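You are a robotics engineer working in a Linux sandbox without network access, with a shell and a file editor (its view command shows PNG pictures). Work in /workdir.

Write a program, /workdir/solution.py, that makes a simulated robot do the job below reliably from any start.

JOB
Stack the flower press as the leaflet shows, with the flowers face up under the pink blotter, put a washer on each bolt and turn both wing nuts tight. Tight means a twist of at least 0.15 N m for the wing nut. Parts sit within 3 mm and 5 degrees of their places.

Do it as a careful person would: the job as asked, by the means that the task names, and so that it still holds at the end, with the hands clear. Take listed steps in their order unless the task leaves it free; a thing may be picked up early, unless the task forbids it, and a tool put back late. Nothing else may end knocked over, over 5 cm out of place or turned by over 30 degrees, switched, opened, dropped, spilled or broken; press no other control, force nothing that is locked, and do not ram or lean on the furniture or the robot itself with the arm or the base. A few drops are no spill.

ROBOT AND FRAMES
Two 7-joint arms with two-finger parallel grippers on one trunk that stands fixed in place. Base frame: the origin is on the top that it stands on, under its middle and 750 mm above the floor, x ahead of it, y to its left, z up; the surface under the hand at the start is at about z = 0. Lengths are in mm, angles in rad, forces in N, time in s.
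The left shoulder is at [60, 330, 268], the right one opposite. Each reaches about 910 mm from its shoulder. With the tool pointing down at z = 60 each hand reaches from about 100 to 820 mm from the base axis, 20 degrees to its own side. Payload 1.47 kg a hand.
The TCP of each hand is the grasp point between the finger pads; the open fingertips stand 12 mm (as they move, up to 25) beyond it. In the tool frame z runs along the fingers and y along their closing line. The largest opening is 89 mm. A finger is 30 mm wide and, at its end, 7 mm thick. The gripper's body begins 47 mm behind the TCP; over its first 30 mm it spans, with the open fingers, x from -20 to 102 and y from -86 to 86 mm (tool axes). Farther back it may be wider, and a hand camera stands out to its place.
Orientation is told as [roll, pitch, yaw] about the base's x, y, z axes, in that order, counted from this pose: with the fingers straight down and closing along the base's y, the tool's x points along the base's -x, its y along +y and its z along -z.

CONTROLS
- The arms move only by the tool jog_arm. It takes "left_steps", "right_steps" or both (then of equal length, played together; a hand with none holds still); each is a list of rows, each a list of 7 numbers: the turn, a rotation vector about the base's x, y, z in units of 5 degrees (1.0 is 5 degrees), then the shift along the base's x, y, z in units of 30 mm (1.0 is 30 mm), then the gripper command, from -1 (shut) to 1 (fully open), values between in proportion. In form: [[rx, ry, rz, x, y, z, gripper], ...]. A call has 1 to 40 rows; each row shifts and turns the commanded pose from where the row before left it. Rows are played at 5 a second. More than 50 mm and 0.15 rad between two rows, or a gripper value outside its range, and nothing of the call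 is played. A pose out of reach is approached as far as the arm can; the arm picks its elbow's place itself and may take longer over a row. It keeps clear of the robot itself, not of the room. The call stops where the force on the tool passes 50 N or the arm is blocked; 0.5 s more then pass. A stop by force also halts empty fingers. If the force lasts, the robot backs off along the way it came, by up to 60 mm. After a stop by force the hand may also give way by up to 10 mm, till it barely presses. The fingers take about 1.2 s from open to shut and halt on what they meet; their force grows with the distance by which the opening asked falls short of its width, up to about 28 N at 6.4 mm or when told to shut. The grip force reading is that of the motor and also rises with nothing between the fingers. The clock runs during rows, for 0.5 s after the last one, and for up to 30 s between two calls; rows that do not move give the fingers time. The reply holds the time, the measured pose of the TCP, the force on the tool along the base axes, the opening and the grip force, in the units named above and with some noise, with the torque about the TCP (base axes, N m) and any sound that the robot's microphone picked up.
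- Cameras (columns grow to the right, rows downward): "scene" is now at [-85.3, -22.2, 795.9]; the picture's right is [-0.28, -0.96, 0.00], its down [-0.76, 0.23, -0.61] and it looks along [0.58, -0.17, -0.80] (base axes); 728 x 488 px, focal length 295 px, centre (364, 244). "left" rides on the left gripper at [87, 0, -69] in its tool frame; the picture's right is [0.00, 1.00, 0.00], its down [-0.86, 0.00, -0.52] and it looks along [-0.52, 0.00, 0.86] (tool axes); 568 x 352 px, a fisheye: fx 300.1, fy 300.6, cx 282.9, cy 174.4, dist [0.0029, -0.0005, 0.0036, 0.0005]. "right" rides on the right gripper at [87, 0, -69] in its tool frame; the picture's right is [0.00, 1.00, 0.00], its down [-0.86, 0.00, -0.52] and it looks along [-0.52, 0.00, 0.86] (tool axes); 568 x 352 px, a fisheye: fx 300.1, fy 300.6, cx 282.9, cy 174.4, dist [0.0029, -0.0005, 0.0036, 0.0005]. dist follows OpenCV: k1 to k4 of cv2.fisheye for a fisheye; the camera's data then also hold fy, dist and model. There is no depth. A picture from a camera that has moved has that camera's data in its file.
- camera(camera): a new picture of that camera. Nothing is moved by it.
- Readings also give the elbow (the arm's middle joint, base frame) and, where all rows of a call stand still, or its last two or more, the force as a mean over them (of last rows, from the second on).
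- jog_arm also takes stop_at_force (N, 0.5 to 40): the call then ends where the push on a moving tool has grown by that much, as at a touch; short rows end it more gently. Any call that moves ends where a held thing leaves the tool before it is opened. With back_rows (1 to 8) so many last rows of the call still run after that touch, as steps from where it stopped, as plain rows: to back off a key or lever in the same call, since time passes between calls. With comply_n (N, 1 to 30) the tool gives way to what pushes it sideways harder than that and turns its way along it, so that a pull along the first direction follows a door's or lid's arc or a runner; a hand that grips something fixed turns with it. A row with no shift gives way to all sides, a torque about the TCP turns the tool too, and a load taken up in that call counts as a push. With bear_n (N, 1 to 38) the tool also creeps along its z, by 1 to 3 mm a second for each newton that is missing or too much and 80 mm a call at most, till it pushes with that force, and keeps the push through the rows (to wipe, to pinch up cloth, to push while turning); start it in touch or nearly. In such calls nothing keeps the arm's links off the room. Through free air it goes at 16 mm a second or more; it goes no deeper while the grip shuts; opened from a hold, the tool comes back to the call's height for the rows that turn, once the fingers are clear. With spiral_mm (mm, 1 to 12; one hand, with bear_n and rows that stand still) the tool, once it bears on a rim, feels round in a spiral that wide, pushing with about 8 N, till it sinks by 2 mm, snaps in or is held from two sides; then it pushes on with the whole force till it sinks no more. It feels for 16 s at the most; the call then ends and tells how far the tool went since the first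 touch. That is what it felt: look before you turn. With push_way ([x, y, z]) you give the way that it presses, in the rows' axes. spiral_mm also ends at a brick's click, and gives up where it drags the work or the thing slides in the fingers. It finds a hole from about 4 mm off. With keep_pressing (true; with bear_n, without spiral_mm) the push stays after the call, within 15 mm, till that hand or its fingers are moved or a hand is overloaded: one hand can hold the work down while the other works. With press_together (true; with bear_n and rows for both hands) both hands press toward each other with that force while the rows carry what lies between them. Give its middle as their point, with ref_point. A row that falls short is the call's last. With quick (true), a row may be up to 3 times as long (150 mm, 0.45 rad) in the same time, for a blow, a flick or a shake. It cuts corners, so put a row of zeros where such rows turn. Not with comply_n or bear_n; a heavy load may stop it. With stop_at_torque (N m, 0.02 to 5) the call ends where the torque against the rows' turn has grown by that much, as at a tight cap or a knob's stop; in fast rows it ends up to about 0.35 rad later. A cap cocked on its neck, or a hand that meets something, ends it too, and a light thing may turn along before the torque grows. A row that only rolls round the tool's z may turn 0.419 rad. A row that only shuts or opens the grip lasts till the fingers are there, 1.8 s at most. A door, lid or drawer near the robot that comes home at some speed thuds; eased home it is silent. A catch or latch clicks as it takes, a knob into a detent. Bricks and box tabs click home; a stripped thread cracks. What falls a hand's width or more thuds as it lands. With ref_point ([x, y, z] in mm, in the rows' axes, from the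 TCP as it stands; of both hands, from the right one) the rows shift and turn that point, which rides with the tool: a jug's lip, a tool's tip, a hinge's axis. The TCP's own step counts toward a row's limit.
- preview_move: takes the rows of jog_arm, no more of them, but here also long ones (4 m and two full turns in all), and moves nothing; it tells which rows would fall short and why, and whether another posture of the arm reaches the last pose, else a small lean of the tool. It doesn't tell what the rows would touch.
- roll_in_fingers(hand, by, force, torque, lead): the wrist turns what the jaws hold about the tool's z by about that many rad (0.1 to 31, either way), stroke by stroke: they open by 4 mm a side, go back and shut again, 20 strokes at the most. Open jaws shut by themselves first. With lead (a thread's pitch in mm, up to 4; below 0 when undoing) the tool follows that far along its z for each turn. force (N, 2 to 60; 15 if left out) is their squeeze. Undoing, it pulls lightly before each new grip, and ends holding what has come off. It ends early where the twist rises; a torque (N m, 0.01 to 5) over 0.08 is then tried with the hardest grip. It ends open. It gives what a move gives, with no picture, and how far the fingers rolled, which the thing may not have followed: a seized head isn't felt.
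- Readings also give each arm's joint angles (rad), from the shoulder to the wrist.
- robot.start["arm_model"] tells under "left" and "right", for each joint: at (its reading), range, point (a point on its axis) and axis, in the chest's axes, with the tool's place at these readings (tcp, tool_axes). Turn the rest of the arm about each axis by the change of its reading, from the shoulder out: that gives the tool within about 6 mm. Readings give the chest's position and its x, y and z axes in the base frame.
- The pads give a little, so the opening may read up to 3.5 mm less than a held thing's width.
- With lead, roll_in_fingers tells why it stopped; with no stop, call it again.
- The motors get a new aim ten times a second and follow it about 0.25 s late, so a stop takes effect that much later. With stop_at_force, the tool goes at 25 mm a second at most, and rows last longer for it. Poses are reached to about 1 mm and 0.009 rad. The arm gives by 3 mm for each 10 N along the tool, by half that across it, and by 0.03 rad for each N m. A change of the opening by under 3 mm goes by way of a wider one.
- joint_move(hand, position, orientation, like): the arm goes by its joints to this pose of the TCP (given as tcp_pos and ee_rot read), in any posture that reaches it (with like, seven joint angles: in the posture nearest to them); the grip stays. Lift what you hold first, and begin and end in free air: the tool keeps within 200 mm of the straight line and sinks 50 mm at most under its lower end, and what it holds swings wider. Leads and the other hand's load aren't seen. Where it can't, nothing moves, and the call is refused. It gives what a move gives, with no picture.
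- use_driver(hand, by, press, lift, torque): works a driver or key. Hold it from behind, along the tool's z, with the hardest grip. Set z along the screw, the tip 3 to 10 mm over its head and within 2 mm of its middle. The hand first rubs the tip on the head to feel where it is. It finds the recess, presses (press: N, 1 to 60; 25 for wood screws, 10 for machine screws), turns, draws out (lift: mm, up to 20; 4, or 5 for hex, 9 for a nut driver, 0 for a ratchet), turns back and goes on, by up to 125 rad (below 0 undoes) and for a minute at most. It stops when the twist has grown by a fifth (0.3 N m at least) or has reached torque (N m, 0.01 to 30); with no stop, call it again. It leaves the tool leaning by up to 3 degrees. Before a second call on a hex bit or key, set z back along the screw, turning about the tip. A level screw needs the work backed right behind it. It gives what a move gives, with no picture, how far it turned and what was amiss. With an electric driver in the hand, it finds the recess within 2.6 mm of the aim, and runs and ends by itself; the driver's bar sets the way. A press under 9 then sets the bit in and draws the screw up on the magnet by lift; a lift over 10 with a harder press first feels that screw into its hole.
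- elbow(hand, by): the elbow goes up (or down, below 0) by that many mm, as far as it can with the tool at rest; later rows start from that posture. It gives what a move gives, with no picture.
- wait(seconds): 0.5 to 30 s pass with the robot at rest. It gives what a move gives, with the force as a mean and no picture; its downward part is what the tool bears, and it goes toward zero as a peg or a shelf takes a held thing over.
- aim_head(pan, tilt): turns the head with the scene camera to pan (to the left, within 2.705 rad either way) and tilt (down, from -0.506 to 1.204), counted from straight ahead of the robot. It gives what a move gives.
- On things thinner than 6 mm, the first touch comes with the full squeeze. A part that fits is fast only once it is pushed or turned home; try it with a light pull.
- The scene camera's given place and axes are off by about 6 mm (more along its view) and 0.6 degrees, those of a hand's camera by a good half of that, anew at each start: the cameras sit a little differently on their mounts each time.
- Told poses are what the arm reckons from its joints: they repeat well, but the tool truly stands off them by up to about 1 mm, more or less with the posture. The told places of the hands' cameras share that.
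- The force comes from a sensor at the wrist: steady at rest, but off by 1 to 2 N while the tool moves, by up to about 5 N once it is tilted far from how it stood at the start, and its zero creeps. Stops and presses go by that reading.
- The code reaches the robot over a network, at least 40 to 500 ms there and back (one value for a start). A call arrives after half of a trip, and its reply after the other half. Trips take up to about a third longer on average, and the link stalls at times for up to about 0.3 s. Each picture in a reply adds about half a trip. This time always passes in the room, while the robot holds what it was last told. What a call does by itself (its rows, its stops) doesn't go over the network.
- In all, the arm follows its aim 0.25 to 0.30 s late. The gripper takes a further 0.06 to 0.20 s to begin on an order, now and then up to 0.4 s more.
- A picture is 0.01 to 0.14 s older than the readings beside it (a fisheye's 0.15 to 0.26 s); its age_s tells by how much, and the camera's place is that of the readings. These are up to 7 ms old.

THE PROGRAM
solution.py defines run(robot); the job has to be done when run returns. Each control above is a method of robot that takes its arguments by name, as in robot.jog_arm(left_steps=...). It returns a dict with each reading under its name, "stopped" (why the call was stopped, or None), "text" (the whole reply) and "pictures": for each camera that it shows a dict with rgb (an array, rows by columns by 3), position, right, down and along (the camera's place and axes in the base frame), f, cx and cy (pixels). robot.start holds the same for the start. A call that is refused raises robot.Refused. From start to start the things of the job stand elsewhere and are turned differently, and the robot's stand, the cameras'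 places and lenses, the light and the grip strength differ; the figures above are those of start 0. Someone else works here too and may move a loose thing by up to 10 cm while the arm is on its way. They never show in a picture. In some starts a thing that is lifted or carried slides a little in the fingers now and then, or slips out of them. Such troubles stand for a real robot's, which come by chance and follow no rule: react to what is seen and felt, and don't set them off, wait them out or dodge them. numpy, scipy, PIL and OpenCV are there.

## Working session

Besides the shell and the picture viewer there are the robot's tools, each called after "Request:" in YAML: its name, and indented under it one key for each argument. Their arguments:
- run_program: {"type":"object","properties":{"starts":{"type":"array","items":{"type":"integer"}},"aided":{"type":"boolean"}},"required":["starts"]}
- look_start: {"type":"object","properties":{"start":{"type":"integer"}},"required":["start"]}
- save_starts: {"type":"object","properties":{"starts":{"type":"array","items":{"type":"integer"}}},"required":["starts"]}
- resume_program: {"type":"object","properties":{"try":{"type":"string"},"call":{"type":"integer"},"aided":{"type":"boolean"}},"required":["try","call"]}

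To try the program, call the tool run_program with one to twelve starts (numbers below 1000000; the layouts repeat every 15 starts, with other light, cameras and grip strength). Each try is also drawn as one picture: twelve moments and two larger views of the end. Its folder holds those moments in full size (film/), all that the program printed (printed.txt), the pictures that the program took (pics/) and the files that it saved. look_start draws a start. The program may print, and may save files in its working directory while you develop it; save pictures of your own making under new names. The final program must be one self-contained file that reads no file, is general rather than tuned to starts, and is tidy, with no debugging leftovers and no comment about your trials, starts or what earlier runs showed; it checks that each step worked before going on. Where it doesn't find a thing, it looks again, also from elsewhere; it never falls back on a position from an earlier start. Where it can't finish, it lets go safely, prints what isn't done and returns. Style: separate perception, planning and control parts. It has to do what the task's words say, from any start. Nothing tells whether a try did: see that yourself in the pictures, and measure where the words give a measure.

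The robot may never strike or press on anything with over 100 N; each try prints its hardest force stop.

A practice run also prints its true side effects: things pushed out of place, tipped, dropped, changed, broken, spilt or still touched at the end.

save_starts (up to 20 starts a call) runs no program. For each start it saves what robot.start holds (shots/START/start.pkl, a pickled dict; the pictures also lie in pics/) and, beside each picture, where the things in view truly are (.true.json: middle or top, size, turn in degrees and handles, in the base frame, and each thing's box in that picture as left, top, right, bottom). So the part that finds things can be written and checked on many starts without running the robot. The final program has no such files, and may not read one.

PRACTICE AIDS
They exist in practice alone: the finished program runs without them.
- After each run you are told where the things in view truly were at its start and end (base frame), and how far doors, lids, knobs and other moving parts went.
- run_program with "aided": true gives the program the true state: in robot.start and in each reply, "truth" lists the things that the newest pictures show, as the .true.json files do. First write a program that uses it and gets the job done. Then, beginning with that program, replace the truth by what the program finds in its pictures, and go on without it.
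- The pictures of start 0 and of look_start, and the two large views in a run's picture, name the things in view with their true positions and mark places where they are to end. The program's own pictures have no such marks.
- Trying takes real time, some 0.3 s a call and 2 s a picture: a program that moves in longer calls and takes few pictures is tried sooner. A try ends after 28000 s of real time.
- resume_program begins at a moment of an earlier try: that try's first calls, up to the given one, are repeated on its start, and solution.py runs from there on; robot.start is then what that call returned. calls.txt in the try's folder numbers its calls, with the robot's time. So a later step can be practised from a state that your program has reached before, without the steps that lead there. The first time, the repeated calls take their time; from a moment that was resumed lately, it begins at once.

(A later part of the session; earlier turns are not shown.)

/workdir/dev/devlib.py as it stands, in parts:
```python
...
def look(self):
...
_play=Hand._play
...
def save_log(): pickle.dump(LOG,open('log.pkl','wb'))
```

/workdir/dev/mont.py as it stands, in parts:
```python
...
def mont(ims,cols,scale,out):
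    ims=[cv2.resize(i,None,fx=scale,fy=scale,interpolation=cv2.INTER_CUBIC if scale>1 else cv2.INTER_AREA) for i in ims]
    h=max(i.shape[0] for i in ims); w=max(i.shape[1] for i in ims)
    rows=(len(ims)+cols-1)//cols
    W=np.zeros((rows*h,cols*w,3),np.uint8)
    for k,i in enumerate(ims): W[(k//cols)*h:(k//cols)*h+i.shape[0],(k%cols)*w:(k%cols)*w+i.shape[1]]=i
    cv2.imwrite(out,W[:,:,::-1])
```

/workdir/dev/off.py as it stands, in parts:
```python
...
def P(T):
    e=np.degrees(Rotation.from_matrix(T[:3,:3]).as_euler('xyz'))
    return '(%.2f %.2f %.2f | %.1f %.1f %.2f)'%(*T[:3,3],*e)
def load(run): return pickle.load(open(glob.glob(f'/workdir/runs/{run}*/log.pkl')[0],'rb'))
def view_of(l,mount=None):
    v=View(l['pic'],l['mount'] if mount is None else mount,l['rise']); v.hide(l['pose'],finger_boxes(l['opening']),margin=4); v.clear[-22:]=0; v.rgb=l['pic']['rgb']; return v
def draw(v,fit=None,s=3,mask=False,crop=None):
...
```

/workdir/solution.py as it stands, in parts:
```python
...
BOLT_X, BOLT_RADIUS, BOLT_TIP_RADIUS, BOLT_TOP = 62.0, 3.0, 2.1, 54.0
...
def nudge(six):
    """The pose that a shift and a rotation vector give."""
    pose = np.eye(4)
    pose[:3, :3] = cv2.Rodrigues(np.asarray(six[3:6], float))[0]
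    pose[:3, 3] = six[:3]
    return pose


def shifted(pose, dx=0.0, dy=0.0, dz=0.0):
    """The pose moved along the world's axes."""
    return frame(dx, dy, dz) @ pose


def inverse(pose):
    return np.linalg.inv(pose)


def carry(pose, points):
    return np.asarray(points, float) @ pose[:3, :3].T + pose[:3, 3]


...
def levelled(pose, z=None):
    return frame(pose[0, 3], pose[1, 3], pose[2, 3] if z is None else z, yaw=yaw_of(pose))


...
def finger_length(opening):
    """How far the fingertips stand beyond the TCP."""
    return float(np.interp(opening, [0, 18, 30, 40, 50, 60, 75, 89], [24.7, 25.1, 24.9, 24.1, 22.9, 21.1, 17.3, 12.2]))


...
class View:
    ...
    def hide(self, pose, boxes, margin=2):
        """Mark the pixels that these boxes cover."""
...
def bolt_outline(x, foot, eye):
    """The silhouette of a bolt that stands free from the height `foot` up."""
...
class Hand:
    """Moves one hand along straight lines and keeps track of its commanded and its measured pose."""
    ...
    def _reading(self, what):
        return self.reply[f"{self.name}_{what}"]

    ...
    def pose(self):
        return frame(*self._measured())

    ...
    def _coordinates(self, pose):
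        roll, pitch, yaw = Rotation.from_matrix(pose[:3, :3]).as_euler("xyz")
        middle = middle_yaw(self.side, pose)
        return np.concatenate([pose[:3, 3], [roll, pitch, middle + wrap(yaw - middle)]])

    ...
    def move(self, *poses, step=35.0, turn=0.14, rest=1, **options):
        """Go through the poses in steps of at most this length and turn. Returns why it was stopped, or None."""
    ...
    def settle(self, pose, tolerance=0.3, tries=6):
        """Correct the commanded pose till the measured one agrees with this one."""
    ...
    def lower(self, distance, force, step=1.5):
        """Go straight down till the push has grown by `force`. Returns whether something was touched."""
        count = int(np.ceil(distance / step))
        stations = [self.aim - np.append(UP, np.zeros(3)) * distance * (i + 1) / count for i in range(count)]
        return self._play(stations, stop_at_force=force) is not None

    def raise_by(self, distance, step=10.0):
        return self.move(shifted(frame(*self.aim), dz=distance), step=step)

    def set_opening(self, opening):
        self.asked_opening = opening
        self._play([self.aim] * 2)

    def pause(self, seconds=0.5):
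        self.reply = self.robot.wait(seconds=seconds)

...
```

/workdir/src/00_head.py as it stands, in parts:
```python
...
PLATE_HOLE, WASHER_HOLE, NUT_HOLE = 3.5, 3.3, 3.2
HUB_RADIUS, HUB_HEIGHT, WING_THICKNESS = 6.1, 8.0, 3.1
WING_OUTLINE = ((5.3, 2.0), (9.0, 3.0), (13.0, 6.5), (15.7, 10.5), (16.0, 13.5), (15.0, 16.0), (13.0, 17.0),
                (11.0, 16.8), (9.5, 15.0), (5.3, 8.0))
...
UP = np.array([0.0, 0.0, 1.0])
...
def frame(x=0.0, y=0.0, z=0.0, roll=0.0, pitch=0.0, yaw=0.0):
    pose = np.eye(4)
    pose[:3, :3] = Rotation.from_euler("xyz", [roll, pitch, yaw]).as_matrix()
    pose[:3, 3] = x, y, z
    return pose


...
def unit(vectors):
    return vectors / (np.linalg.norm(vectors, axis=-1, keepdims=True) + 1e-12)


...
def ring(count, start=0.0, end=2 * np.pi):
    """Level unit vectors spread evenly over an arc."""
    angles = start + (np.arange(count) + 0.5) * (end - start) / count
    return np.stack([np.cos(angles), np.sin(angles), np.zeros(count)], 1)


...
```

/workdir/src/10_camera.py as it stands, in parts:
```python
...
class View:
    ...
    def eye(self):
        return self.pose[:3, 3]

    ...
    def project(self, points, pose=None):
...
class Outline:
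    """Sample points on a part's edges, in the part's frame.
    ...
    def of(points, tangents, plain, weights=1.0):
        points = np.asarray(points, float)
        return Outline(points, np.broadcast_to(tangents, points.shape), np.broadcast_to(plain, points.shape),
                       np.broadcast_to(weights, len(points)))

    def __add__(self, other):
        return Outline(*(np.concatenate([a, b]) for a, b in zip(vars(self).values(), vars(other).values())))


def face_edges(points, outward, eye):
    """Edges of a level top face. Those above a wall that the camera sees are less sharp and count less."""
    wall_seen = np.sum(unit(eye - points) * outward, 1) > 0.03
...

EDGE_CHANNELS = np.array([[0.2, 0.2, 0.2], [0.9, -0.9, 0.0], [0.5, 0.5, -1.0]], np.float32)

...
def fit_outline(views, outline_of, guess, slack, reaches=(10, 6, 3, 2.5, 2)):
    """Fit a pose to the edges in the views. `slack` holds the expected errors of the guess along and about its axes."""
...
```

```bash
cd /workdir && cat dev/t2.py dev/t3.py dev/carve.py dev/mont.py; cat shots/0/pics/000_scene.true.json | head -80; tail -5 runs/007_start0/calls.txt; ls pics
```

```text
exec(open('/workdir/dev/off.py').read())
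def conv(l): 
    r=l[1]; return dict(pic=l[2],mount=np.eye(4),rise=0,pose=frame(*r['left_tcp_pos'],*r['left_ee_rot']),opening=r['left_width'])
L=[conv(l) for l in load('004')]
fits=[fit_outline([view_of(L[i])],lambda e:plate_outline('pink blotter',e),frame(453,221,10,yaw=np.radians(89)),[10,10,10,.01,.01,.1],(14,8,5,3,2)) for i in (0,2,3,4,5)]
M,pose,miss=calibrate_mount(fits,16); print(P(M),P(pose),miss)
vs=[view_of(L[i],M) for i in (6,7,8,9)]
f=fit_outline(vs,lambda e:rectangle_outline(SIZES['base'],e),frame(344,52,8,yaw=np.radians(-76)),[5,5,3,1e-5,1e-5,.1]); print(P(f.pose),f.support)
for v in vs:
    g=fit_outline([v],lambda e:rectangle_outline(SIZES['base'],e),f.pose,[5,5,3,1e-5,1e-5,.1],(3,2,2)); print('  ',P(g.pose),g.support)
b=fit_outline(vs,lambda e:bolts_outline(12,e),levelled(f.pose,8),[1,1,1,1e-5,1e-5,.02],(3,2.5,2)); print(P(b.pose),b.support)
for s in(-1,1):
    c=fit_outline(vs,lambda e:bolt_outline(s*62,12,e),b.pose,[1,1,1,1e-5,1e-5,1e-5],(3,2.5,2)); print(P(inverse(b.pose)@c.pose),c.support)
vs=[view_of(L[i],M) for i in (10,11,12)]
f=fit_outline(vs,washer_outline,frame(521,75,15),[3,3,2,1e-5,1e-5,1e-5]); print(P(f.pose),f.support)
def tri(obs):
    A=0;b=0
    for v,uv in obs:
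        d=v.rays(np.array(uv,float));Mx=np.eye(3)-np.outer(d,d);A=A+Mx;b=b+Mx@v.eye
    return np.linalg.solve(A,b)
V=lambda i:view_of(L[i],M)
print('peg',tri([(V(12),(253,289)),(V(2),(114,121)),(V(5),(430,197)),(V(1),(263,221))]))
print('peg',tri([(V(2),(132,197)),(V(5),(453,124)),(V(1),(351,222))]))
print('table left edge',V(0).on_level(np.array([[548,224.],[566,150]]),0), 'far',V(0).on_level(np.array([[300,247.]]),0))
exec(open('/workdir/dev/off.py').read())
from PIL import Image
def ymap(im):
    im=cv2.GaussianBlur(im.astype(np.float32),(0,0),0.7)
    return np.log((im[...,0]+im[...,1])/2+6)-np.log(im[...,2]+6)
L=load('004'); L5=load('007_start5'); L0=load('007_start0')
ims=[L[i][2]['rgb'] for i in (1,13,18)]+[L5[i]['pic']['rgb'] for i in (12,40)]+[np.array(Image.open(f'/workdir/shots/{s}/pics/000_left.png'))[...,:3] for s in (3,6,8,13)]
out=[]
for im in ims:
    y=ymap(im); out+=[im,cv2.applyColorMap(np.clip(y/2*255,0,255).astype(np.uint8),cv2.COLORMAP_TURBO)[...,::-1]]
mont(out,4,.85,'/workdir/pics/m0.png')
from geo import *
from mont import mont
L=pickle.load(open('/workdir/runs/004_start0/log.pkl','rb')); x=pickle.load(open('x004.pkl','rb'))
vs=[V(l[2]) for l in L]
for v in vs: v.cal=x[:9]
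def tri(obs):
    A=0;b=0
    for i,uv in obs:
        d=vs[i].ray(uv);C=vs[i].pose()[0];M=np.eye(3)-np.outer(d,d);A=A+M;b=b+M@C
    p=np.linalg.solve(A,b); return p,[np.round(vs[i].proj(p)-uv,1) for i,uv in obs]
o=lambda x0,y0,X,Y:(x0-60+(X+.5)/4-.5,y0-60+(Y+.5)/4-.5)
hub,e=tri([(13,o(283,232,240,246)),(14,o(268,92,240,238)),(15,o(290,300,243,244)),(17,o(284,222,241,229)),(18,o(268,80,244,231))]);print(hub,e)
def plane(v,org,a,b,ra,rb,s=16):
    A,B=np.meshgrid(np.arange(ra[0],ra[1],1/s),np.arange(rb[1],rb[0],-1/s))
    P=org+A[...,None]*a+B[...,None]*b
    uv=v.proj(P).astype(np.float32); im=cv2.remap(v.rgb,uv[...,0],uv[...,1],cv2.INTER_CUBIC)
    for g in range(int(np.ceil(ra[0]/2))*2,int(ra[1]),2): im[::4,int((g-ra[0])*s)]=(0,0,255) if g%10 else (255,0,0)
    for g in range(int(np.ceil(rb[0]/2))*2+2,int(rb[1]),2): im[int((rb[1]-g)*s),::4]=(0,0,255) if g%10 else (255,0,0)
    return im
a=rz(np.radians(175))[:,0];n=rz(np.radians(175))[:,1];Z=np.array([0,0,1.])
org=np.r_[hub[:2],0]
sg=np.sign((vs[13].pose()[0]-org)@n)
ims=[plane(vs[13],org+n*sg*1.5,a,Z,(-20,20),(-8,22)),plane(vs[15],org+n*sg*1.5,a,Z,(-20,20),(-8,22)),plane(vs[18],hub,a,n,(-20,20),(-15,15)),
 plane(vs[12],np.array([521.3,75.3,19]),a,n,(-20,20),(-15,15))]
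b=rz(np.radians(-76))[:,0];m=rz(np.radians(-76))[:,1]
for s in(-1,1):
    org=np.array([344,52,0])+b*62*s
    d=vs[8].pose()[0]-org; d[2]=0; d/=np.linalg.norm(d)
    ims.append(plane(vs[8],org,np.cross(Z,d),Z,(-20,20),(42,72)))
mont(ims,3,1,'../pics/m0.png')
import sys,pickle,numpy as np,cv2
def mont(ims,cols,scale,out):
    ims=[cv2.resize(i,None,fx=scale,fy=scale,interpolation=cv2.INTER_CUBIC if scale>1 else cv2.INTER_AREA) for i in ims]
    h=max(i.shape[0] for i in ims); w=max(i.shape[1] for i in ims)
    rows=(len(ims)+cols-1)//cols
    W=np.zeros((rows*h,cols*w,3),np.uint8)
    for k,i in enumerate(ims): W[(k//cols)*h:(k//cols)*h+i.shape[0],(k%cols)*w:(k%cols)*w+i.shape[1]]=i
    cv2.imwrite(out,W[:,:,::-1])
{"time_s": 0.0, "things": [{"name": "flower press base", "centre": [344.0, 52.0, 35.0], "size": [150.0, 52.0, 54.0], "yaw": -76.0, "tilt": 0, "foot_top_z": [8.0, 62.0], "box": [267, 285, 323, 324]}, {"name": "corrugated spacer", "centre": [534.0, -170.0, 18.0], "size": [148.0, 50.0, 4.0], "yaw": 89.0, "tilt": 0, "foot_top_z": [16.0, 20.0], "box": [329, 227, 375, 248]}, {"name": "flower blotter", "centre": [367.0, 222.0, 18.0], "size": [148.0, 50.0, 4.0], "yaw": 89.0, "tilt": 0, "foot_top_z": [16.0, 20.0], "box": [206, 298, 261, 327]}, {"name": "plain blotter", "centre": [453.0, 221.0, 18.0], "size": [148.0, 50.0, 4.0], "yaw": 89.0, "tilt": 0, "foot_top_z": [16.0, 20.0], "box": [207, 274, 259, 300]}, {"name": "corrugated spacer", "centre": [362.0, -168.0, 18.0], "size": [148.0, 50.0, 4.0], "yaw": 89.0, "tilt": 0, "foot_top_z": [16.0, 20.0], "box": [341, 267, 392, 292]}, {"name": "flower press top", "centre": [448.0, -169.0, 21.0], "size": [150.0, 52.0, 9.0], "yaw": 89.0, "tilt": 0, "foot_top_z": [16.0, 25.0], "box": [334, 245, 383, 269]}, {"name": "thick washer",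 "centre": [520.0, -25.0, 17.0], "size": [18.0, 18.0, 4.0], "yaw": 89.0, "tilt": 0, "foot_top_z": [15.0, 19.0]}, {"name": "thick washer", "centre": [521.0, 75.0, 17.0], "size": [18.0, 18.0, 4.0], "yaw": 89.0, "tilt": 0, "foot_top_z": [15.0, 19.0]}, {"name": "wing nut", "centre": [554.0, 236.0, 17.0], "size": [32.0, 12.0, 17.0], "yaw": -30.0, "tilt": 0, "foot_top_z": [8.0, 25.0], "box": [224, 256, 230, 265]}, {"name": "wing nut", "centre": [630.0, 97.0, 9.0], "size": [32.0, 12.0, 17.0], "yaw": 175.0, "tilt": 0, "foot_top_z": [0.0, 17.0]}, {"name": "pressing board", "centre": [450.0, 26.0, 9.0], "size": [570.0, 250.0, 18.0], "yaw": 89.0, "tilt": 0, "foot_top_z": [0.0, 18.0], "box": [201, 226, 398, 336]}, {"name": "press leaflet", "centre": [175.0, 60.0, 133.0], "size": [420.0, 193.0, 265.0], "yaw": 90.0, "tilt": 0, "foot_top_z": [0.0, 265.0], "box": [157, 309, 396, 434]}]}201 265.4 s jog_arm
202 266.8 s jog_arm
203 266.9 s camera
204 267.9 s jog_arm
205 270.7 s jog_arm
all0.png
all1.png
leaf.png
m0.png
m1.png
```

View /workdir/runs/007_start0/film.png

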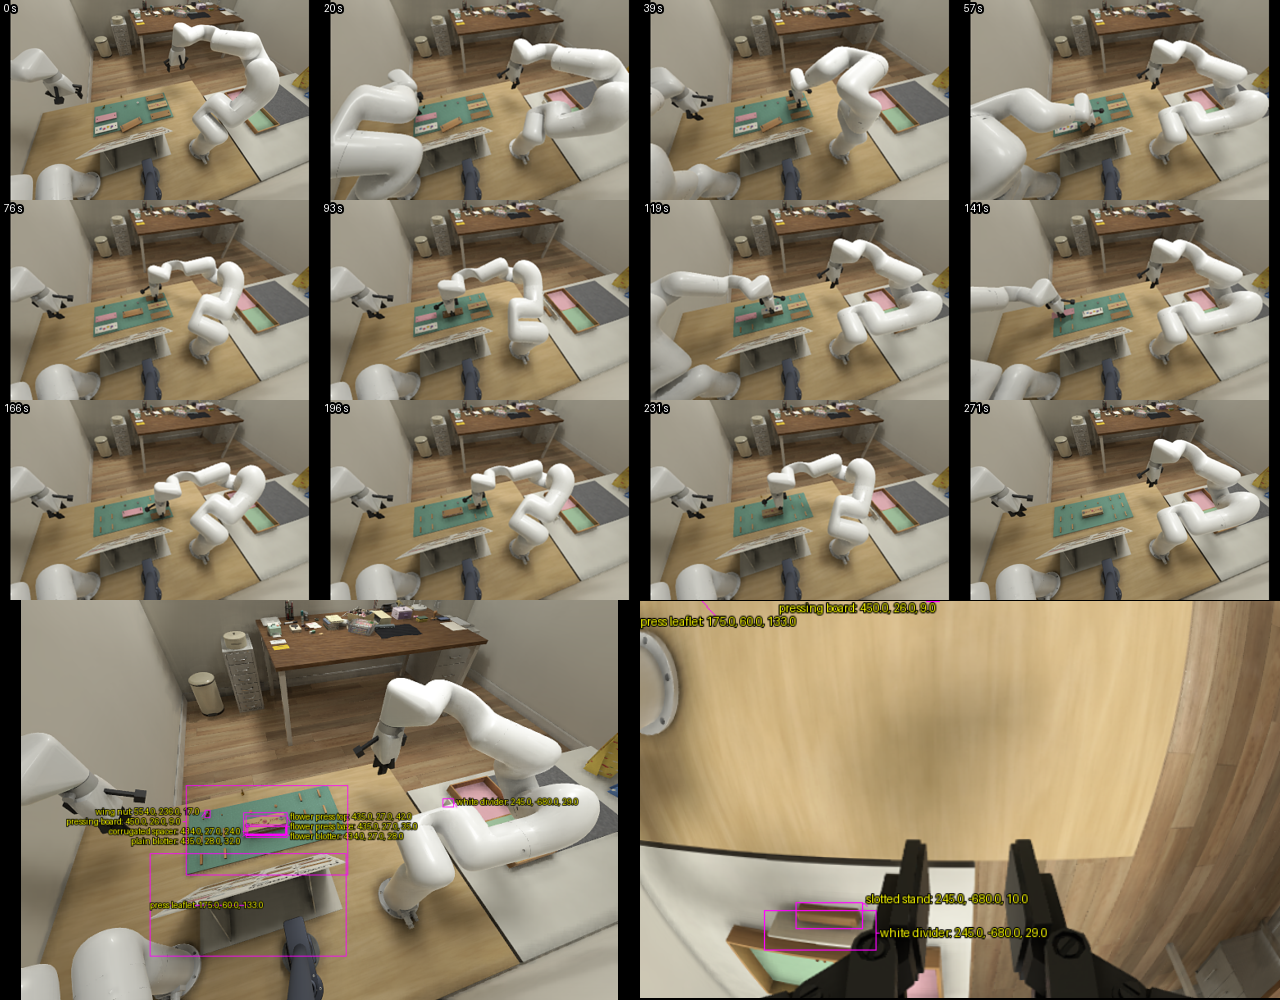

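```bash
cd /workdir && cat > dev/t4.py <<'E'
exec(open('/workdir/dev/off.py').read())
def conv(l): 
    r=l[1]; return dict(pic=l[2],mount=np.eye(4),rise=0,pose=frame(*r['left_tcp_pos'],*r['left_ee_rot']),opening=r['left_width'])
L=[conv(l) for l in load('004')]
M=frame(0.87,4.55,-5.58,np.radians(-.2),np.radians(-.3),0)
ims=[]
for i in range(13,19):
    v=view_of(L[i],M); uv=v.project(np.array([629.3,96.3,8.]))
    print(i,P(L[i]['pose']),uv)
    ims.append(draw(v,None,4,False,(uv[0],uv[1],50)))
mont(ims,3,1,'/workdir/pics/m0.png')
E
python dev/t4.py
```

```text
13 (629.90 97.20 24.90 | 0.1 0.2 85.03) [281.74312964 233.32682756]
14 (630.30 156.70 25.10 | 0.1 -0.3 84.97) [266.33039529  90.55410275]
15 (629.50 47.00 25.20 | -0.4 -0.1 85.03) [290.38094803 300.40889354]
16 (630.50 96.90 59.80 | 0.1 0.2 130.00) [284.31987626 188.4360436 ]
17 (630.00 97.00 35.00 | -0.2 -0.2 174.92) [283.78306343 219.13960164]
18 (569.70 96.60 45.40 | 0.4 0.1 174.92) [268.48421811  78.06054666]
```

View /workdir/pics/m0.png

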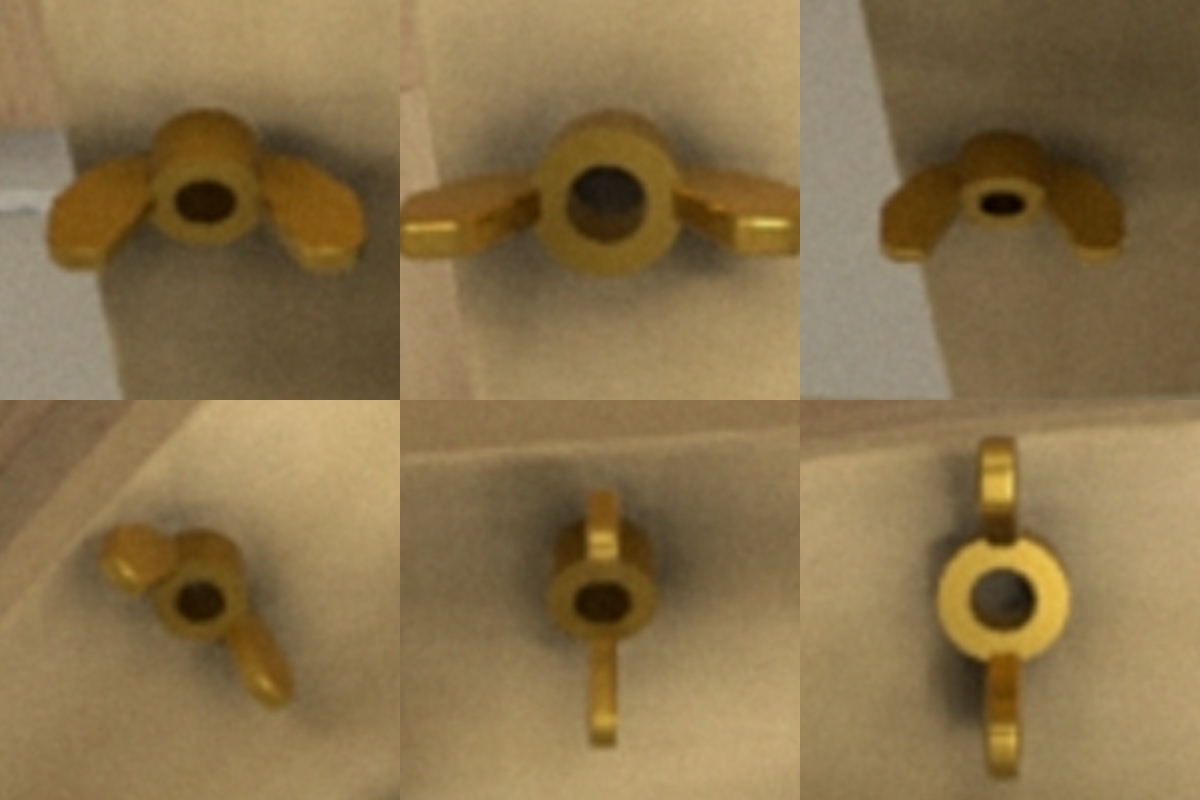

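```bash
cd /workdir && python - <<'E'
s=open('src/10_camera.py').read()
new='''def nut_pieces():
    """The corners of the three convex pieces of a wing nut: its hub and its wings."""
    hub = np.concatenate([ring(24) * HUB_RADIUS + z * UP for z in (0, HUB_HEIGHT)])
    wing = np.array([(x, y, z) for x, z in WING_OUTLINE for y in (-WING_THICKNESS / 2, WING_THICKNESS / 2)])
    return hub, wing, wing * [-1, 1, 1]


NUT_PIECES = nut_pieces()


def nut_outline(eye):
    """The silhouette of a wing nut and the rim of its hole."""
    sight = unit(HUB_HEIGHT * UP - eye)
    right = unit(np.cross(sight, np.eye(3)[np.argmin(np.abs(sight))]))
    axes = np.stack([right, np.cross(sight, right)], 1)

    def flat(points):
        return ((points - eye) @ axes * np.linalg.norm(eye) / ((points - eye) @ sight)[:, None]).astype(np.float32)

    loops = [piece[cv2.convexHull(flat(piece), returnPoints=False)[:, 0]] for piece in NUT_PIECES]

    def uncovered(outline, covers):
        depths = [[cv2.pointPolygonTest(flat(loop), point.tolist(), True) for point in flat(outline.points)]
                  for loop in covers]
        return outline.only(np.max(depths, 0) < -0.5)

    pieces = []
    for index, loop in enumerate(loops):
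        closed = np.concatenate([loop, loop[:1]])
        marks = np.concatenate([[0], np.cumsum(np.linalg.norm(np.diff(flat(closed), axis=0), axis=1))])
        stops = np.arange(0.5, marks[-1], 1.0)
        points = np.stack([np.interp(stops, marks, closed[:, axis]) for axis in range(3)], 1)
        tangents = unit(np.diff(closed, axis=0))[np.searchsorted(marks, stops) - 1]
        outward = unit(np.cross(tangents, sight))
        outward *= np.sign(np.sum(outward * (points - loop.mean(0)), 1, keepdims=True))
        pieces.append(uncovered(Outline.of(points, tangents, outward), loops[:index] + loops[index + 1:]))
    outline = pieces[0] + pieces[1] + pieces[2]
    if abs(sight[2]) > 0.35:
        rim = ring(20) * NUT_HOLE + (HUB_HEIGHT if sight[2] < 0 else 0) * UP
        hole = Outline.of(rim, np.cross(UP, ring(20)), ring(20), 1.5)
        outline += uncovered(hole, loops[1:]) if sight[2] < 0 else hole
    return outline


EDGE_CHANNELS ='''
s=s.replace('EDGE_CHANNELS =',new,1)
s=s.replace('''        return Outline(*(np.concatenate([a, b]) for a, b in zip(vars(self).values(), vars(other).values())))
''','''        return Outline(*(np.concatenate([a, b]) for a, b in zip(vars(self).values(), vars(other).values())))

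    def only(self, chosen):
        return Outline(*(values[chosen] for values in vars(self).values()))
''')
open('src/10_camera.py','w').write(s)
E
cat > dev/t4.py <<'E'
exec(open('/workdir/dev/off.py').read())
import time
def conv(l): 
    r=l[1]; return dict(pic=l[2],mount=np.eye(4),rise=0,pose=frame(*r['left_tcp_pos'],*r['left_ee_rot']),opening=r['left_width'])
L=[conv(l) for l in load('004')]
M=frame(0.87,4.55,-5.58,np.radians(-.2),np.radians(-.3),0)
ims=[]
vs=[view_of(L[i],M) for i in range(13,19)]
t=time.time()
f=fit_outline(vs,nut_outline,frame(629,97,0,yaw=np.radians(170)),[3,3,3,.2,.2,.2],(8,5,3,2.5,2)); print(P(f.pose),f.support,f.seen,time.time()-t)
for v in vs:
    g=fit_outline([v],nut_outline,f.pose,[3,3,.2,.2,.2,.2],(5,3,2.5,2)); print(P(g.pose),g.support,g.seen)
    uv=v.project(np.array([629.3,96.3,8.]))
    ims.append(draw(v,g,4,False,(uv[0],uv[1],55)))
mont(ims,3,1,'/workdir/pics/m0.png')
E
python dev/t4.py
```

```text
(629.16 96.52 -0.12 | -1.1 -0.3 175.34) 0.8510796723752793 671.5 0.21721649169921875
(629.03 96.49 -0.16 | -0.9 -0.4 175.48) 0.8677685950413223 121.0
(629.05 96.49 0.11 | -0.3 0.3 175.15) 0.940677966101695 118.0
(629.31 96.89 -0.16 | -1.8 -0.4 175.95) 0.8647540983606558 122.0
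(629.58 96.58 -0.16 | -1.5 0.6 174.78) 0.9620853080568721 105.5
(628.80 96.36 -0.23 | -0.8 -3.4 175.07) 0.9635416666666666 96.0
(628.84 96.50 -0.16 | -1.0 -3.8 175.13) 0.9553571428571429 112.0
```

View /workdir/pics/m0.png

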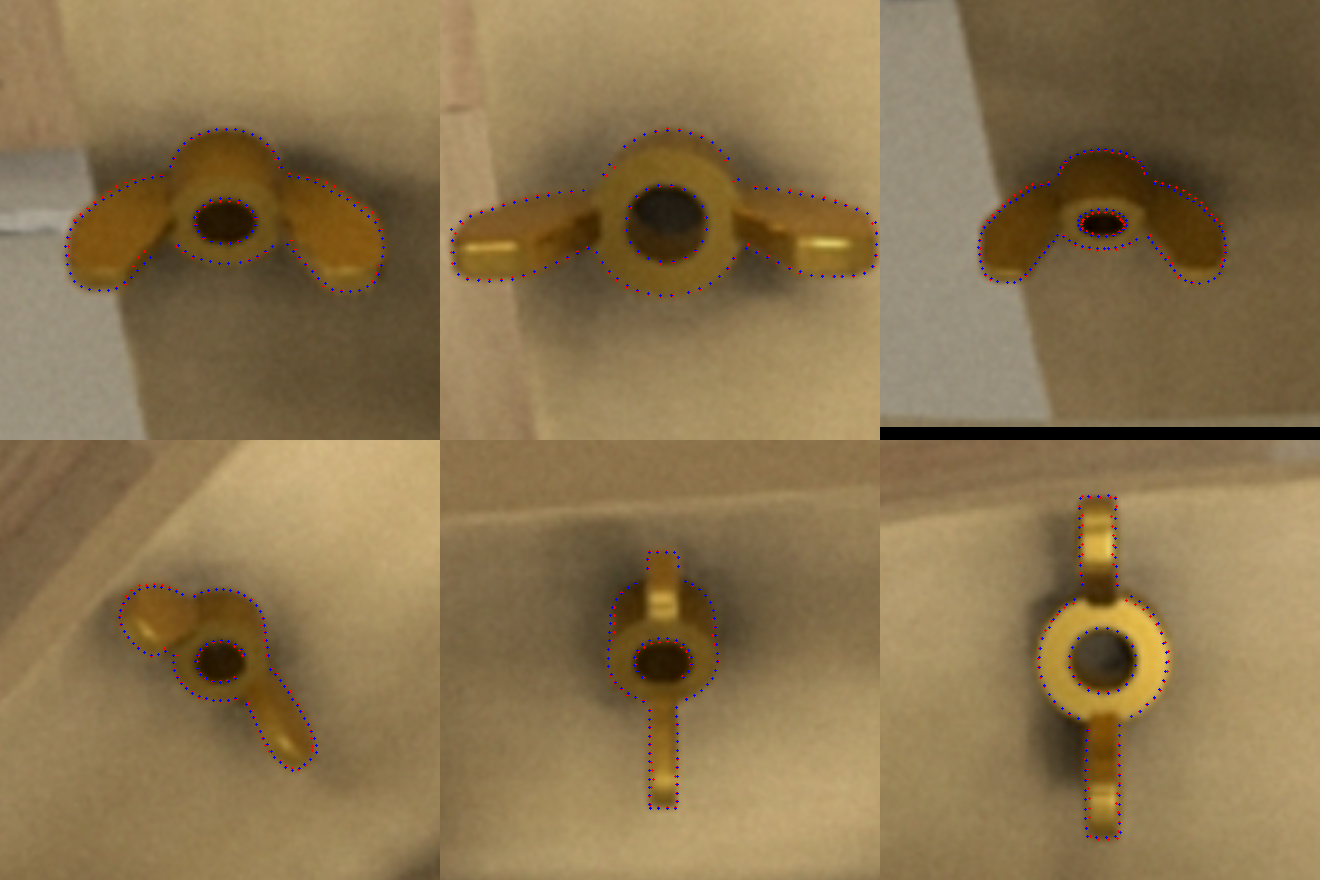

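```bash
cd /workdir && python - <<'E'
exec(open('/workdir/dev/off.py').read())
for r in ('007_start0','007_start5'):
    L=load(r)
    for h in ('left','right'):
        l=[x for x in L if x['hand']==h][-1]; M=l['mount']
        print(r,h,np.round(np.r_[M[:3,3],Rotation.from_matrix(M[:3,:3]).as_rotvec()],5).tolist())
st=pickle.load(open('shots/0/start.pkl','rb'))
for h in ('left','right'):
    print(st['arm_model'][h])
print(st.keys())
E
grep -n "^base\|^bolts" runs/007_start5/printed.txt | tail -4; python - <<'E'
import json
for t in json.load(open('/workdir/shots/5/pics/000_scene.true.json'))['things']:
    if 'nut' in t['name'] or 'board' in t['name']: print(t)
E
```

```text
007_start0 left [-0.26968, 5.03308, -5.72822, -0.00182, 0.00212, -0.00204]
007_start0 right [-2.65893, -1.51479, -2.45232, -0.00094, -0.00541, 0.00122]
007_start5 left [1.37327, 1.31092, -6.33018, -0.00099, 0.00169, -0.00058]
007_start5 right [-0.44613, -1.43124, -4.17307, 0.00185, 0.01353, 0.00018]
{'at': [1.35036, -0.58189, -1.11439, 2.13297, -0.5332, 1.32785, -2.68973], 'range': [[-3.05433, 3.05433], [-2.02458, 2.05949], [-3.05433, 3.05433], [-0.05236, 3.15905], [-3.05433, 3.05433], [-1.65806, 3.10669], [-3.05433, 3.05433]], 'point': [[60.0, 330.0, 0.0], [60.0, 330.0, 0.0], [24.8, 487.1, 244.8], [75.0, 478.6, 257.5], [405.7, 361.9, 240.0], [405.7, 361.9, 240.0], [474.1, 328.7, 143.0]], 'axis': [[0.0, 0.0, -1.0], [0.9758, 0.2187, 0.0], [0.1202, -0.5363, -0.8354], [0.2661, 0.8281, -0.4933], [-0.8733, 0.4238, 0.2403], [0.4365, 0.8997, 0.0], [-0.0002, 0.0001, 1.0]], 'slides': [False, False, False, False, False, False, False], 'tcp': [474.2, 328.7, -6.8], 'tool_axes': [[-1.0, 0.0, -0.0002], [0.0, 1.0, -0.0001], [0.0002, -0.0001, -1.0]]}
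{'at': [-1.34425, 0.5524, 1.61984, 1.86, -0.56671, 1.35054, -2.7194], 'range': [[-3.05433, 3.05433], [-2.02458, 2.05949], [-3.05433, 3.05433], [-0.05236, 3.15905], [-3.05433, 3.05433], [-1.65806, 3.10669], [-3.05433, 3.05433]], 'point': [[60.0, -330.0, 0.0], [60.0, -330.0, 0.0], [94.5, -479.8, 249.5], [145.1, -465.9, 250.8], [480.1, -361.1, 239.9], [480.1, -361.1, 239.9], [549.4, -329.9, 142.9]], 'axis': [[0.0, 0.0, 1.0], [0.9745, 0.2245, 0.0], [0.1178, -0.5113, 0.8513], [-0.2388, 0.8175, 0.524], [0.8902, 0.3998, -0.2182], [-0.4097, 0.9122, 0.0001], [0.0002, 0.0003, -1.0]], 'slides': [False, False, False, False, False, False, False], 'tcp': [549.5, -329.9, -6.9], 'tool_axes': [[-1.0, 0.0001, -0.0002], [0.0001, 1.0, 0.0003], [0.0002, 0.0003, -1.0]]}
dict_keys(['stopped', 'text', 'time_s', 'left_tcp_pos', 'left_ee_rot', 'left_ft_force', 'left_torque', 'left_width', 'left_grip_force', 'left_joint angles', 'left_elbow', 'right_tcp_pos', 'right_ee_rot', 'right_ft_force', 'right_torque', 'right_width', 'right_grip_force', 'right_joint angles', 'right_elbow', 'chest position', 'chest axes', 'head pan, tilt', 'pictures', 'arm_model'])
171:bolts (434.70 -40.61 8.00 | 0.0 0.0 89.87) 0.79 70.0
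202:bolts (434.67 -40.49 8.00 | -0.0 0.0 89.98) 0.87 62.0
238:bolts (434.33 -40.86 8.00 | -0.0 0.0 89.77) 0.91 46.0
268:bolts (434.57 -39.59 8.00 | -0.0 0.0 89.62) 0.72 46.0
{'name': 'wing nut', 'centre': [564.0, -51.0, 17.0], 'size': [32.0, 12.0, 17.0], 'yaw': 122.0, 'tilt': 0, 'foot_top_z': [8.0, 25.0]}
{'name': 'wing nut', 'centre': [623.0, -137.0, 9.0], 'size': [32.0, 12.0, 17.0], 'yaw': 140.0, 'tilt': 0, 'foot_top_z': [0.0, 17.0]}
{'name': 'pressing board', 'centre': [450.0, -40.0, 9.0], 'size': [570.0, 250.0, 18.0], 'yaw': 90.0, 'tilt': 0, 'foot_top_z': [0.0, 18.0], 'box': [260, 210, 452, 294]}
```

```bash
cd /workdir && cat > dev/e5.py <<'E'
def park(h):
    h.raise_by(max(0,150-h.aim[2]),30); h.move(frame(430,400*h.side,220,yaw=h.side*np.pi/2))
def J(h): print('joints',h.name,np.round(np.degrees(h._reading('joint angles'))).tolist(),h._reading('elbow'))
def roll(h,by,dz=0,step=.41,**o):
    n=int(np.ceil(abs(by)/step)); a=h.aim.copy()
    st=[a+np.array([0,0,dz,0,0,by])*(i+1)/n for i in range(n)]
    s=h._play(st,**o)
    if 'bear_n' in o and not s: z=h.aim[2]; h.aim=st[-1].copy(); h.aim[2]=z
    return s
def hold(h,base):
    end=base if (base[:2,0]@[0,h.side])>0 else base@frame(yaw=np.pi)
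    g=end@frame(72,0,28,pitch=np.radians(60))
    h.asked_opening=70
    h.move(shifted(g,dz=100),shifted(g,dz=25),rest=2); J(h); h.look()
    h.lower(25,6,5); h.settle(g,.6,2); h.set_opening(50); h.look(); J(h)
def run(robot):
  try:
    left,right=Hand(robot,'left'),Hand(robot,'right')
    for h in (left,right): h.aim=h._coordinates(frame(430,400*h.side,220,yaw=h.side*np.pi/2))
    left.mount=nudge(np.array([-0.26968, 5.03308, -5.72822, -0.00182, 0.00212, -0.00204]))
    right.mount=nudge(np.array([-2.65893, -1.51479, -2.45232, -0.00094, -0.00541, 0.00122]))
    base=frame(434.6,28,8,yaw=np.radians(88.8))
    h=left
    nut=frame(554,236,8,yaw=np.radians(150))
    g=nut@frame(yaw=-np.pi/2)
    h.asked_opening=46
    h.move(levelled(g,110),levelled(g,60),rest=2)
    f=fit_outline([h.look()],nut_outline,nut,[3,3,1e-3,1e-5,1e-5,.1]); print('nut',P(f.pose),f.support)
    g=f.pose@frame(z=3+finger_length(32),yaw=-np.pi/2)
    h.move(shifted(g,dz=18)); h.settle(shifted(g,dz=18),0.5,2); h.lower(18,6,3)
    h.set_opening(26); held=inverse(h.pose)@f.pose; print('held',P(held)); h.raise_by(70,15)
    f=fit_outline([h.look()],nut_outline,h.pose@held,[2,1,1,.1,.1,.1],(6,3,2.5,2)); held=inverse(h.pose)@f.pose; print('held',P(held),f.support,f.seen)
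    hold(right,base)
    vs=[]
    for yaw in (290,240):
        p=frame(*carry(base,[BOLT_X,0,BOLT_TOP+8]),yaw=np.radians(yaw))@frame(45,0); p[2,3]-=held[2,3]
        h.move(p,rest=2); v=h.look(); J(h)
        f=fit_outline([v],nut_outline,h.pose@held,[2,1,1,.1,.1,.1],(6,3,2.5,2)); held=inverse(h.pose)@f.pose; print('held',P(held),f.support,f.seen)
        v.hide(h.pose@held,[((-16,-6,0),(16,6,17))]); vs.append(v)
    f=fit_outline(vs,lambda e:bolt_outline(BOLT_X,43,e),base,[1.5,1.5,1e-3,1e-5,1e-5,1e-5],(5,3,2.5,2)); print('bolt',P(f.pose),f.support,f.seen)
    tip=carry(f.pose,[BOLT_X,0,BOLT_TOP])
    g=frame(*tip,yaw=np.radians(270))@frame(*(-held[:3,3]))
    h.move(shifted(g,dz=8),shifted(g,dz=3),step=20); h.settle(shifted(g,dz=3),.4,3); h.look(); print('nut at',P(h.pose@held),'tip',tip)
    hit=h.lower(8,2,.7); print('hit',hit,P(h.pose@held)); h.pause(); print(h.force,h.torque); h.look(); right.look()
    for k in range(3):
        for i in range(4):
            s=roll(h,-np.pi/4,step=.2,bear_n=3); print('   z',P(h.pose@held),h.torque); J(h)
            if s: return
        v=h.look(); right.look()
        f=fit_outline([v],nut_outline,h.pose@held,[2,1,1,.1,.1,.1],(6,3,2.5,2)); print('nut',P(f.pose),P(inverse(h.pose)@f.pose),f.support,f.seen)
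        if k<2:
            h.set_opening(44); roll(h,np.pi); h.look(); h.set_opening(26)
  finally: save_log()
E
cat src/*.py dev/devlib.py dev/e5.py > solution.py
```

```text
(no output)
```

Request:
resume_program:
  try: "007_start0"
  call: 205
  aided: true

```text
start 0: the program ran to its end; ended at 338 s after 54 calls; force stops 0; side effects: press base is still touched; press top is still touched; press nut0 is still touched; picture: runs/008_start0/film.png
truly, at the start (base frame, mm): flower press base middle [344.0, 52.0, 35.0], turned -76.0 degrees; corrugated spacer middle [534.0, -170.0, 18.0], turned 89.0 degrees; flower blotter middle [367.0, 222.0, 18.0], turned 89.0 degrees; plain blotter middle [453.0, 221.0, 18.0], turned 89.0 degrees; corrugated spacer middle [362.0, -168.0, 18.0], turned 89.0 degrees; flower press top middle [448.0, -169.0, 21.0], turned 89.0 degrees; thick washer middle [520.0, -25.0, 17.0], turned 89.0 degrees; thick washer middle [521.0, 75.0, 17.0], turned 89.0 degrees; wing nut middle [554.0, 236.0, 17.0], turned -30.0 degrees; wing nut middle [630.0, 97.0, 9.0], turned 175.0 degrees; pressing board middle [450.0, 26.0, 9.0], turned 89.0 degrees; press leaflet middle [175.0, 60.0, 133.0], turned 90.0 degrees
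truly, at the end (base frame, mm): flower press base middle [435.0, 27.0, 35.0], turned -91.0 degrees; flower blotter middle [435.0, 26.0, 28.0], turned 89.0 degrees; plain blotter middle [435.0, 27.0, 32.0], turned 89.0 degrees; flower press top middle [435.0, 27.0, 42.0], turned 89.0 degrees; thick washer middle [433.0, -35.0, 49.0], turned 89.0 degrees; thick washer middle [436.0, 89.0, 49.0], turned 90.0 degrees; wing nut middle [437.0, 89.0, 64.0], turned 1.0 degrees; wing nut middle [630.0, 97.0, 9.0], turned 175.0 degrees; pressing board middle [450.0, 26.0, 9.0], turned 89.0 degrees; press leaflet middle [175.0, 60.0, 133.0], turned 90.0 degrees
ints left [143.0, -26.0, -109.0, 131.0, -35.0, 47.0, 103.0] [204.0, 377.0, 524.0]
   . 323 l n4 (435.40 89.00 86.70 | -0.3 0.2 -179.79) w32.0 g22 F[-1.7, 2.8, 2.7] Tz0.04 {'bear_n': 3}  
   z (436.16 89.36 55.67 | 2.1 -0.9 -89.39) [ 0.01 -0.07  0.04]
joints left [138.0, -34.0, -103.0, 130.0, -45.0, 52.0, 65.0] [225.0, 407.9, 502.9]
   . 324 l n4 (435.70 89.30 86.60 | -0.4 0.1 135.22) w32.0 g21 F[-1.5, 2.2, 2.5] Tz0.03 {'bear_n': 3}  
   z (436.49 89.11 55.57 | 2.0 -0.8 -134.38) [ 0.1  -0.04  0.03]
joints left [136.0, -43.0, -98.0, 129.0, -53.0, 58.0, 25.0] [243.9, 434.1, 477.8]
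   . 326 l n4 (436.40 89.60 86.00 | -0.1 0.0 90.07) w32.0 g22 F[-1.2, 2.6, 1.7] Tz0.02 {'bear_n': 3}  
   z (436.67 88.97 54.97 | 1.9 -1.0 -179.53) [ 0.09 -0.05  0.02]
joints left [135.0, -50.0, -95.0, 128.0, -59.0, 63.0, -16.0] [259.0, 454.0, 450.9]
   pic 12 left ['run', '<module>']
   pic 13 right ['run', '<module>']
nut (436.02 88.71 56.23 | 0.5 0.2 -179.87) (-0.89 0.45 -29.77 | 0.5 0.1 90.06) 0.9239130434782609 92.0
   . 328 l n2 (436.30 89.60 86.00 | -0.2 0.0 90.01) w43.5 g0 F[-0.2, -0.4, -0.2] Tz0.01   
   . 330 l n8 (436.10 88.10 85.80 | -0.2 0.1 -89.84) w44.2 g0 F[0.4, -0.3, -0.5] Tz0.01   
   pic 14 left ['run', '<module>']
   . 332 l n2 (435.80 88.20 85.70 | -0.2 0.1 -89.90) w32.0 g22 F[0.2, -0.3, -0.1] Tz0.03   
   . 334 l n4 (435.20 88.40 85.40 | -0.3 0.0 -134.93) w32.0 g21 F[-2.7, 1.5, 3.4] Tz0.03 {'bear_n': 3}  
   z (435.39 89.10 54.37 | 1.9 -0.9 -44.53) [ 0.1  -0.02  0.03]
joints left [143.0, -26.0, -109.0, 131.0, -35.0, 47.0, 103.0] [205.0, 377.1, 524.2]
   . 335 l n4 (435.50 88.70 85.40 | -0.3 0.2 179.91) w32.0 g22 F[-1.5, 2.8, 2.8] Tz0.04 {'bear_n': 3}  
   z (436.26 89.06 54.37 | 2.1 -0.9 -89.69) [ 0.09 -0.09  0.04]
joints left [139.0, -34.0, -103.0, 130.0, -45.0, 52.0, 65.0] [226.0, 407.1, 503.0]
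   . 336 l n4 (435.80 89.40 84.80 | -0.1 -0.1 134.99) w32.0 g22 F[0.0, 2.3, 0.5] Tz0.00 {'bear_n': 3}  
   z (436.39 89.18 53.77 | 1.8 -1.0 -134.60) [ 0.18 -0.11  0.  ]
joints left [136.0, -43.0, -99.0, 129.0, -53.0, 58.0, 25.0] [245.1, 434.0, 477.0]
   . 338 l n4 (436.60 89.50 84.90 | -0.2 -0.2 90.01) w32.0 g22 F[-0.9, 5.3, 2.7] Tz0.04 {'bear_n': 3}  
   z (436.90 88.96 53.87 | 1.7 -1.0 -179.58) [ 0.13 -0.07  0.04]
joints left [135.0, -50.0, -96.0, 128.0, -59.0, 63.0, -16.0] [259.0, 452.9, 451.1]
   pic 15 left ['run', '<module>']
   pic 16 right ['run', '<module>']
nut (435.99 88.54 55.76 | 1.4 0.3 -179.39) (-1.05 0.70 -29.14 | 1.6 0.1 90.60) 0.9139784946236559 93.0
```

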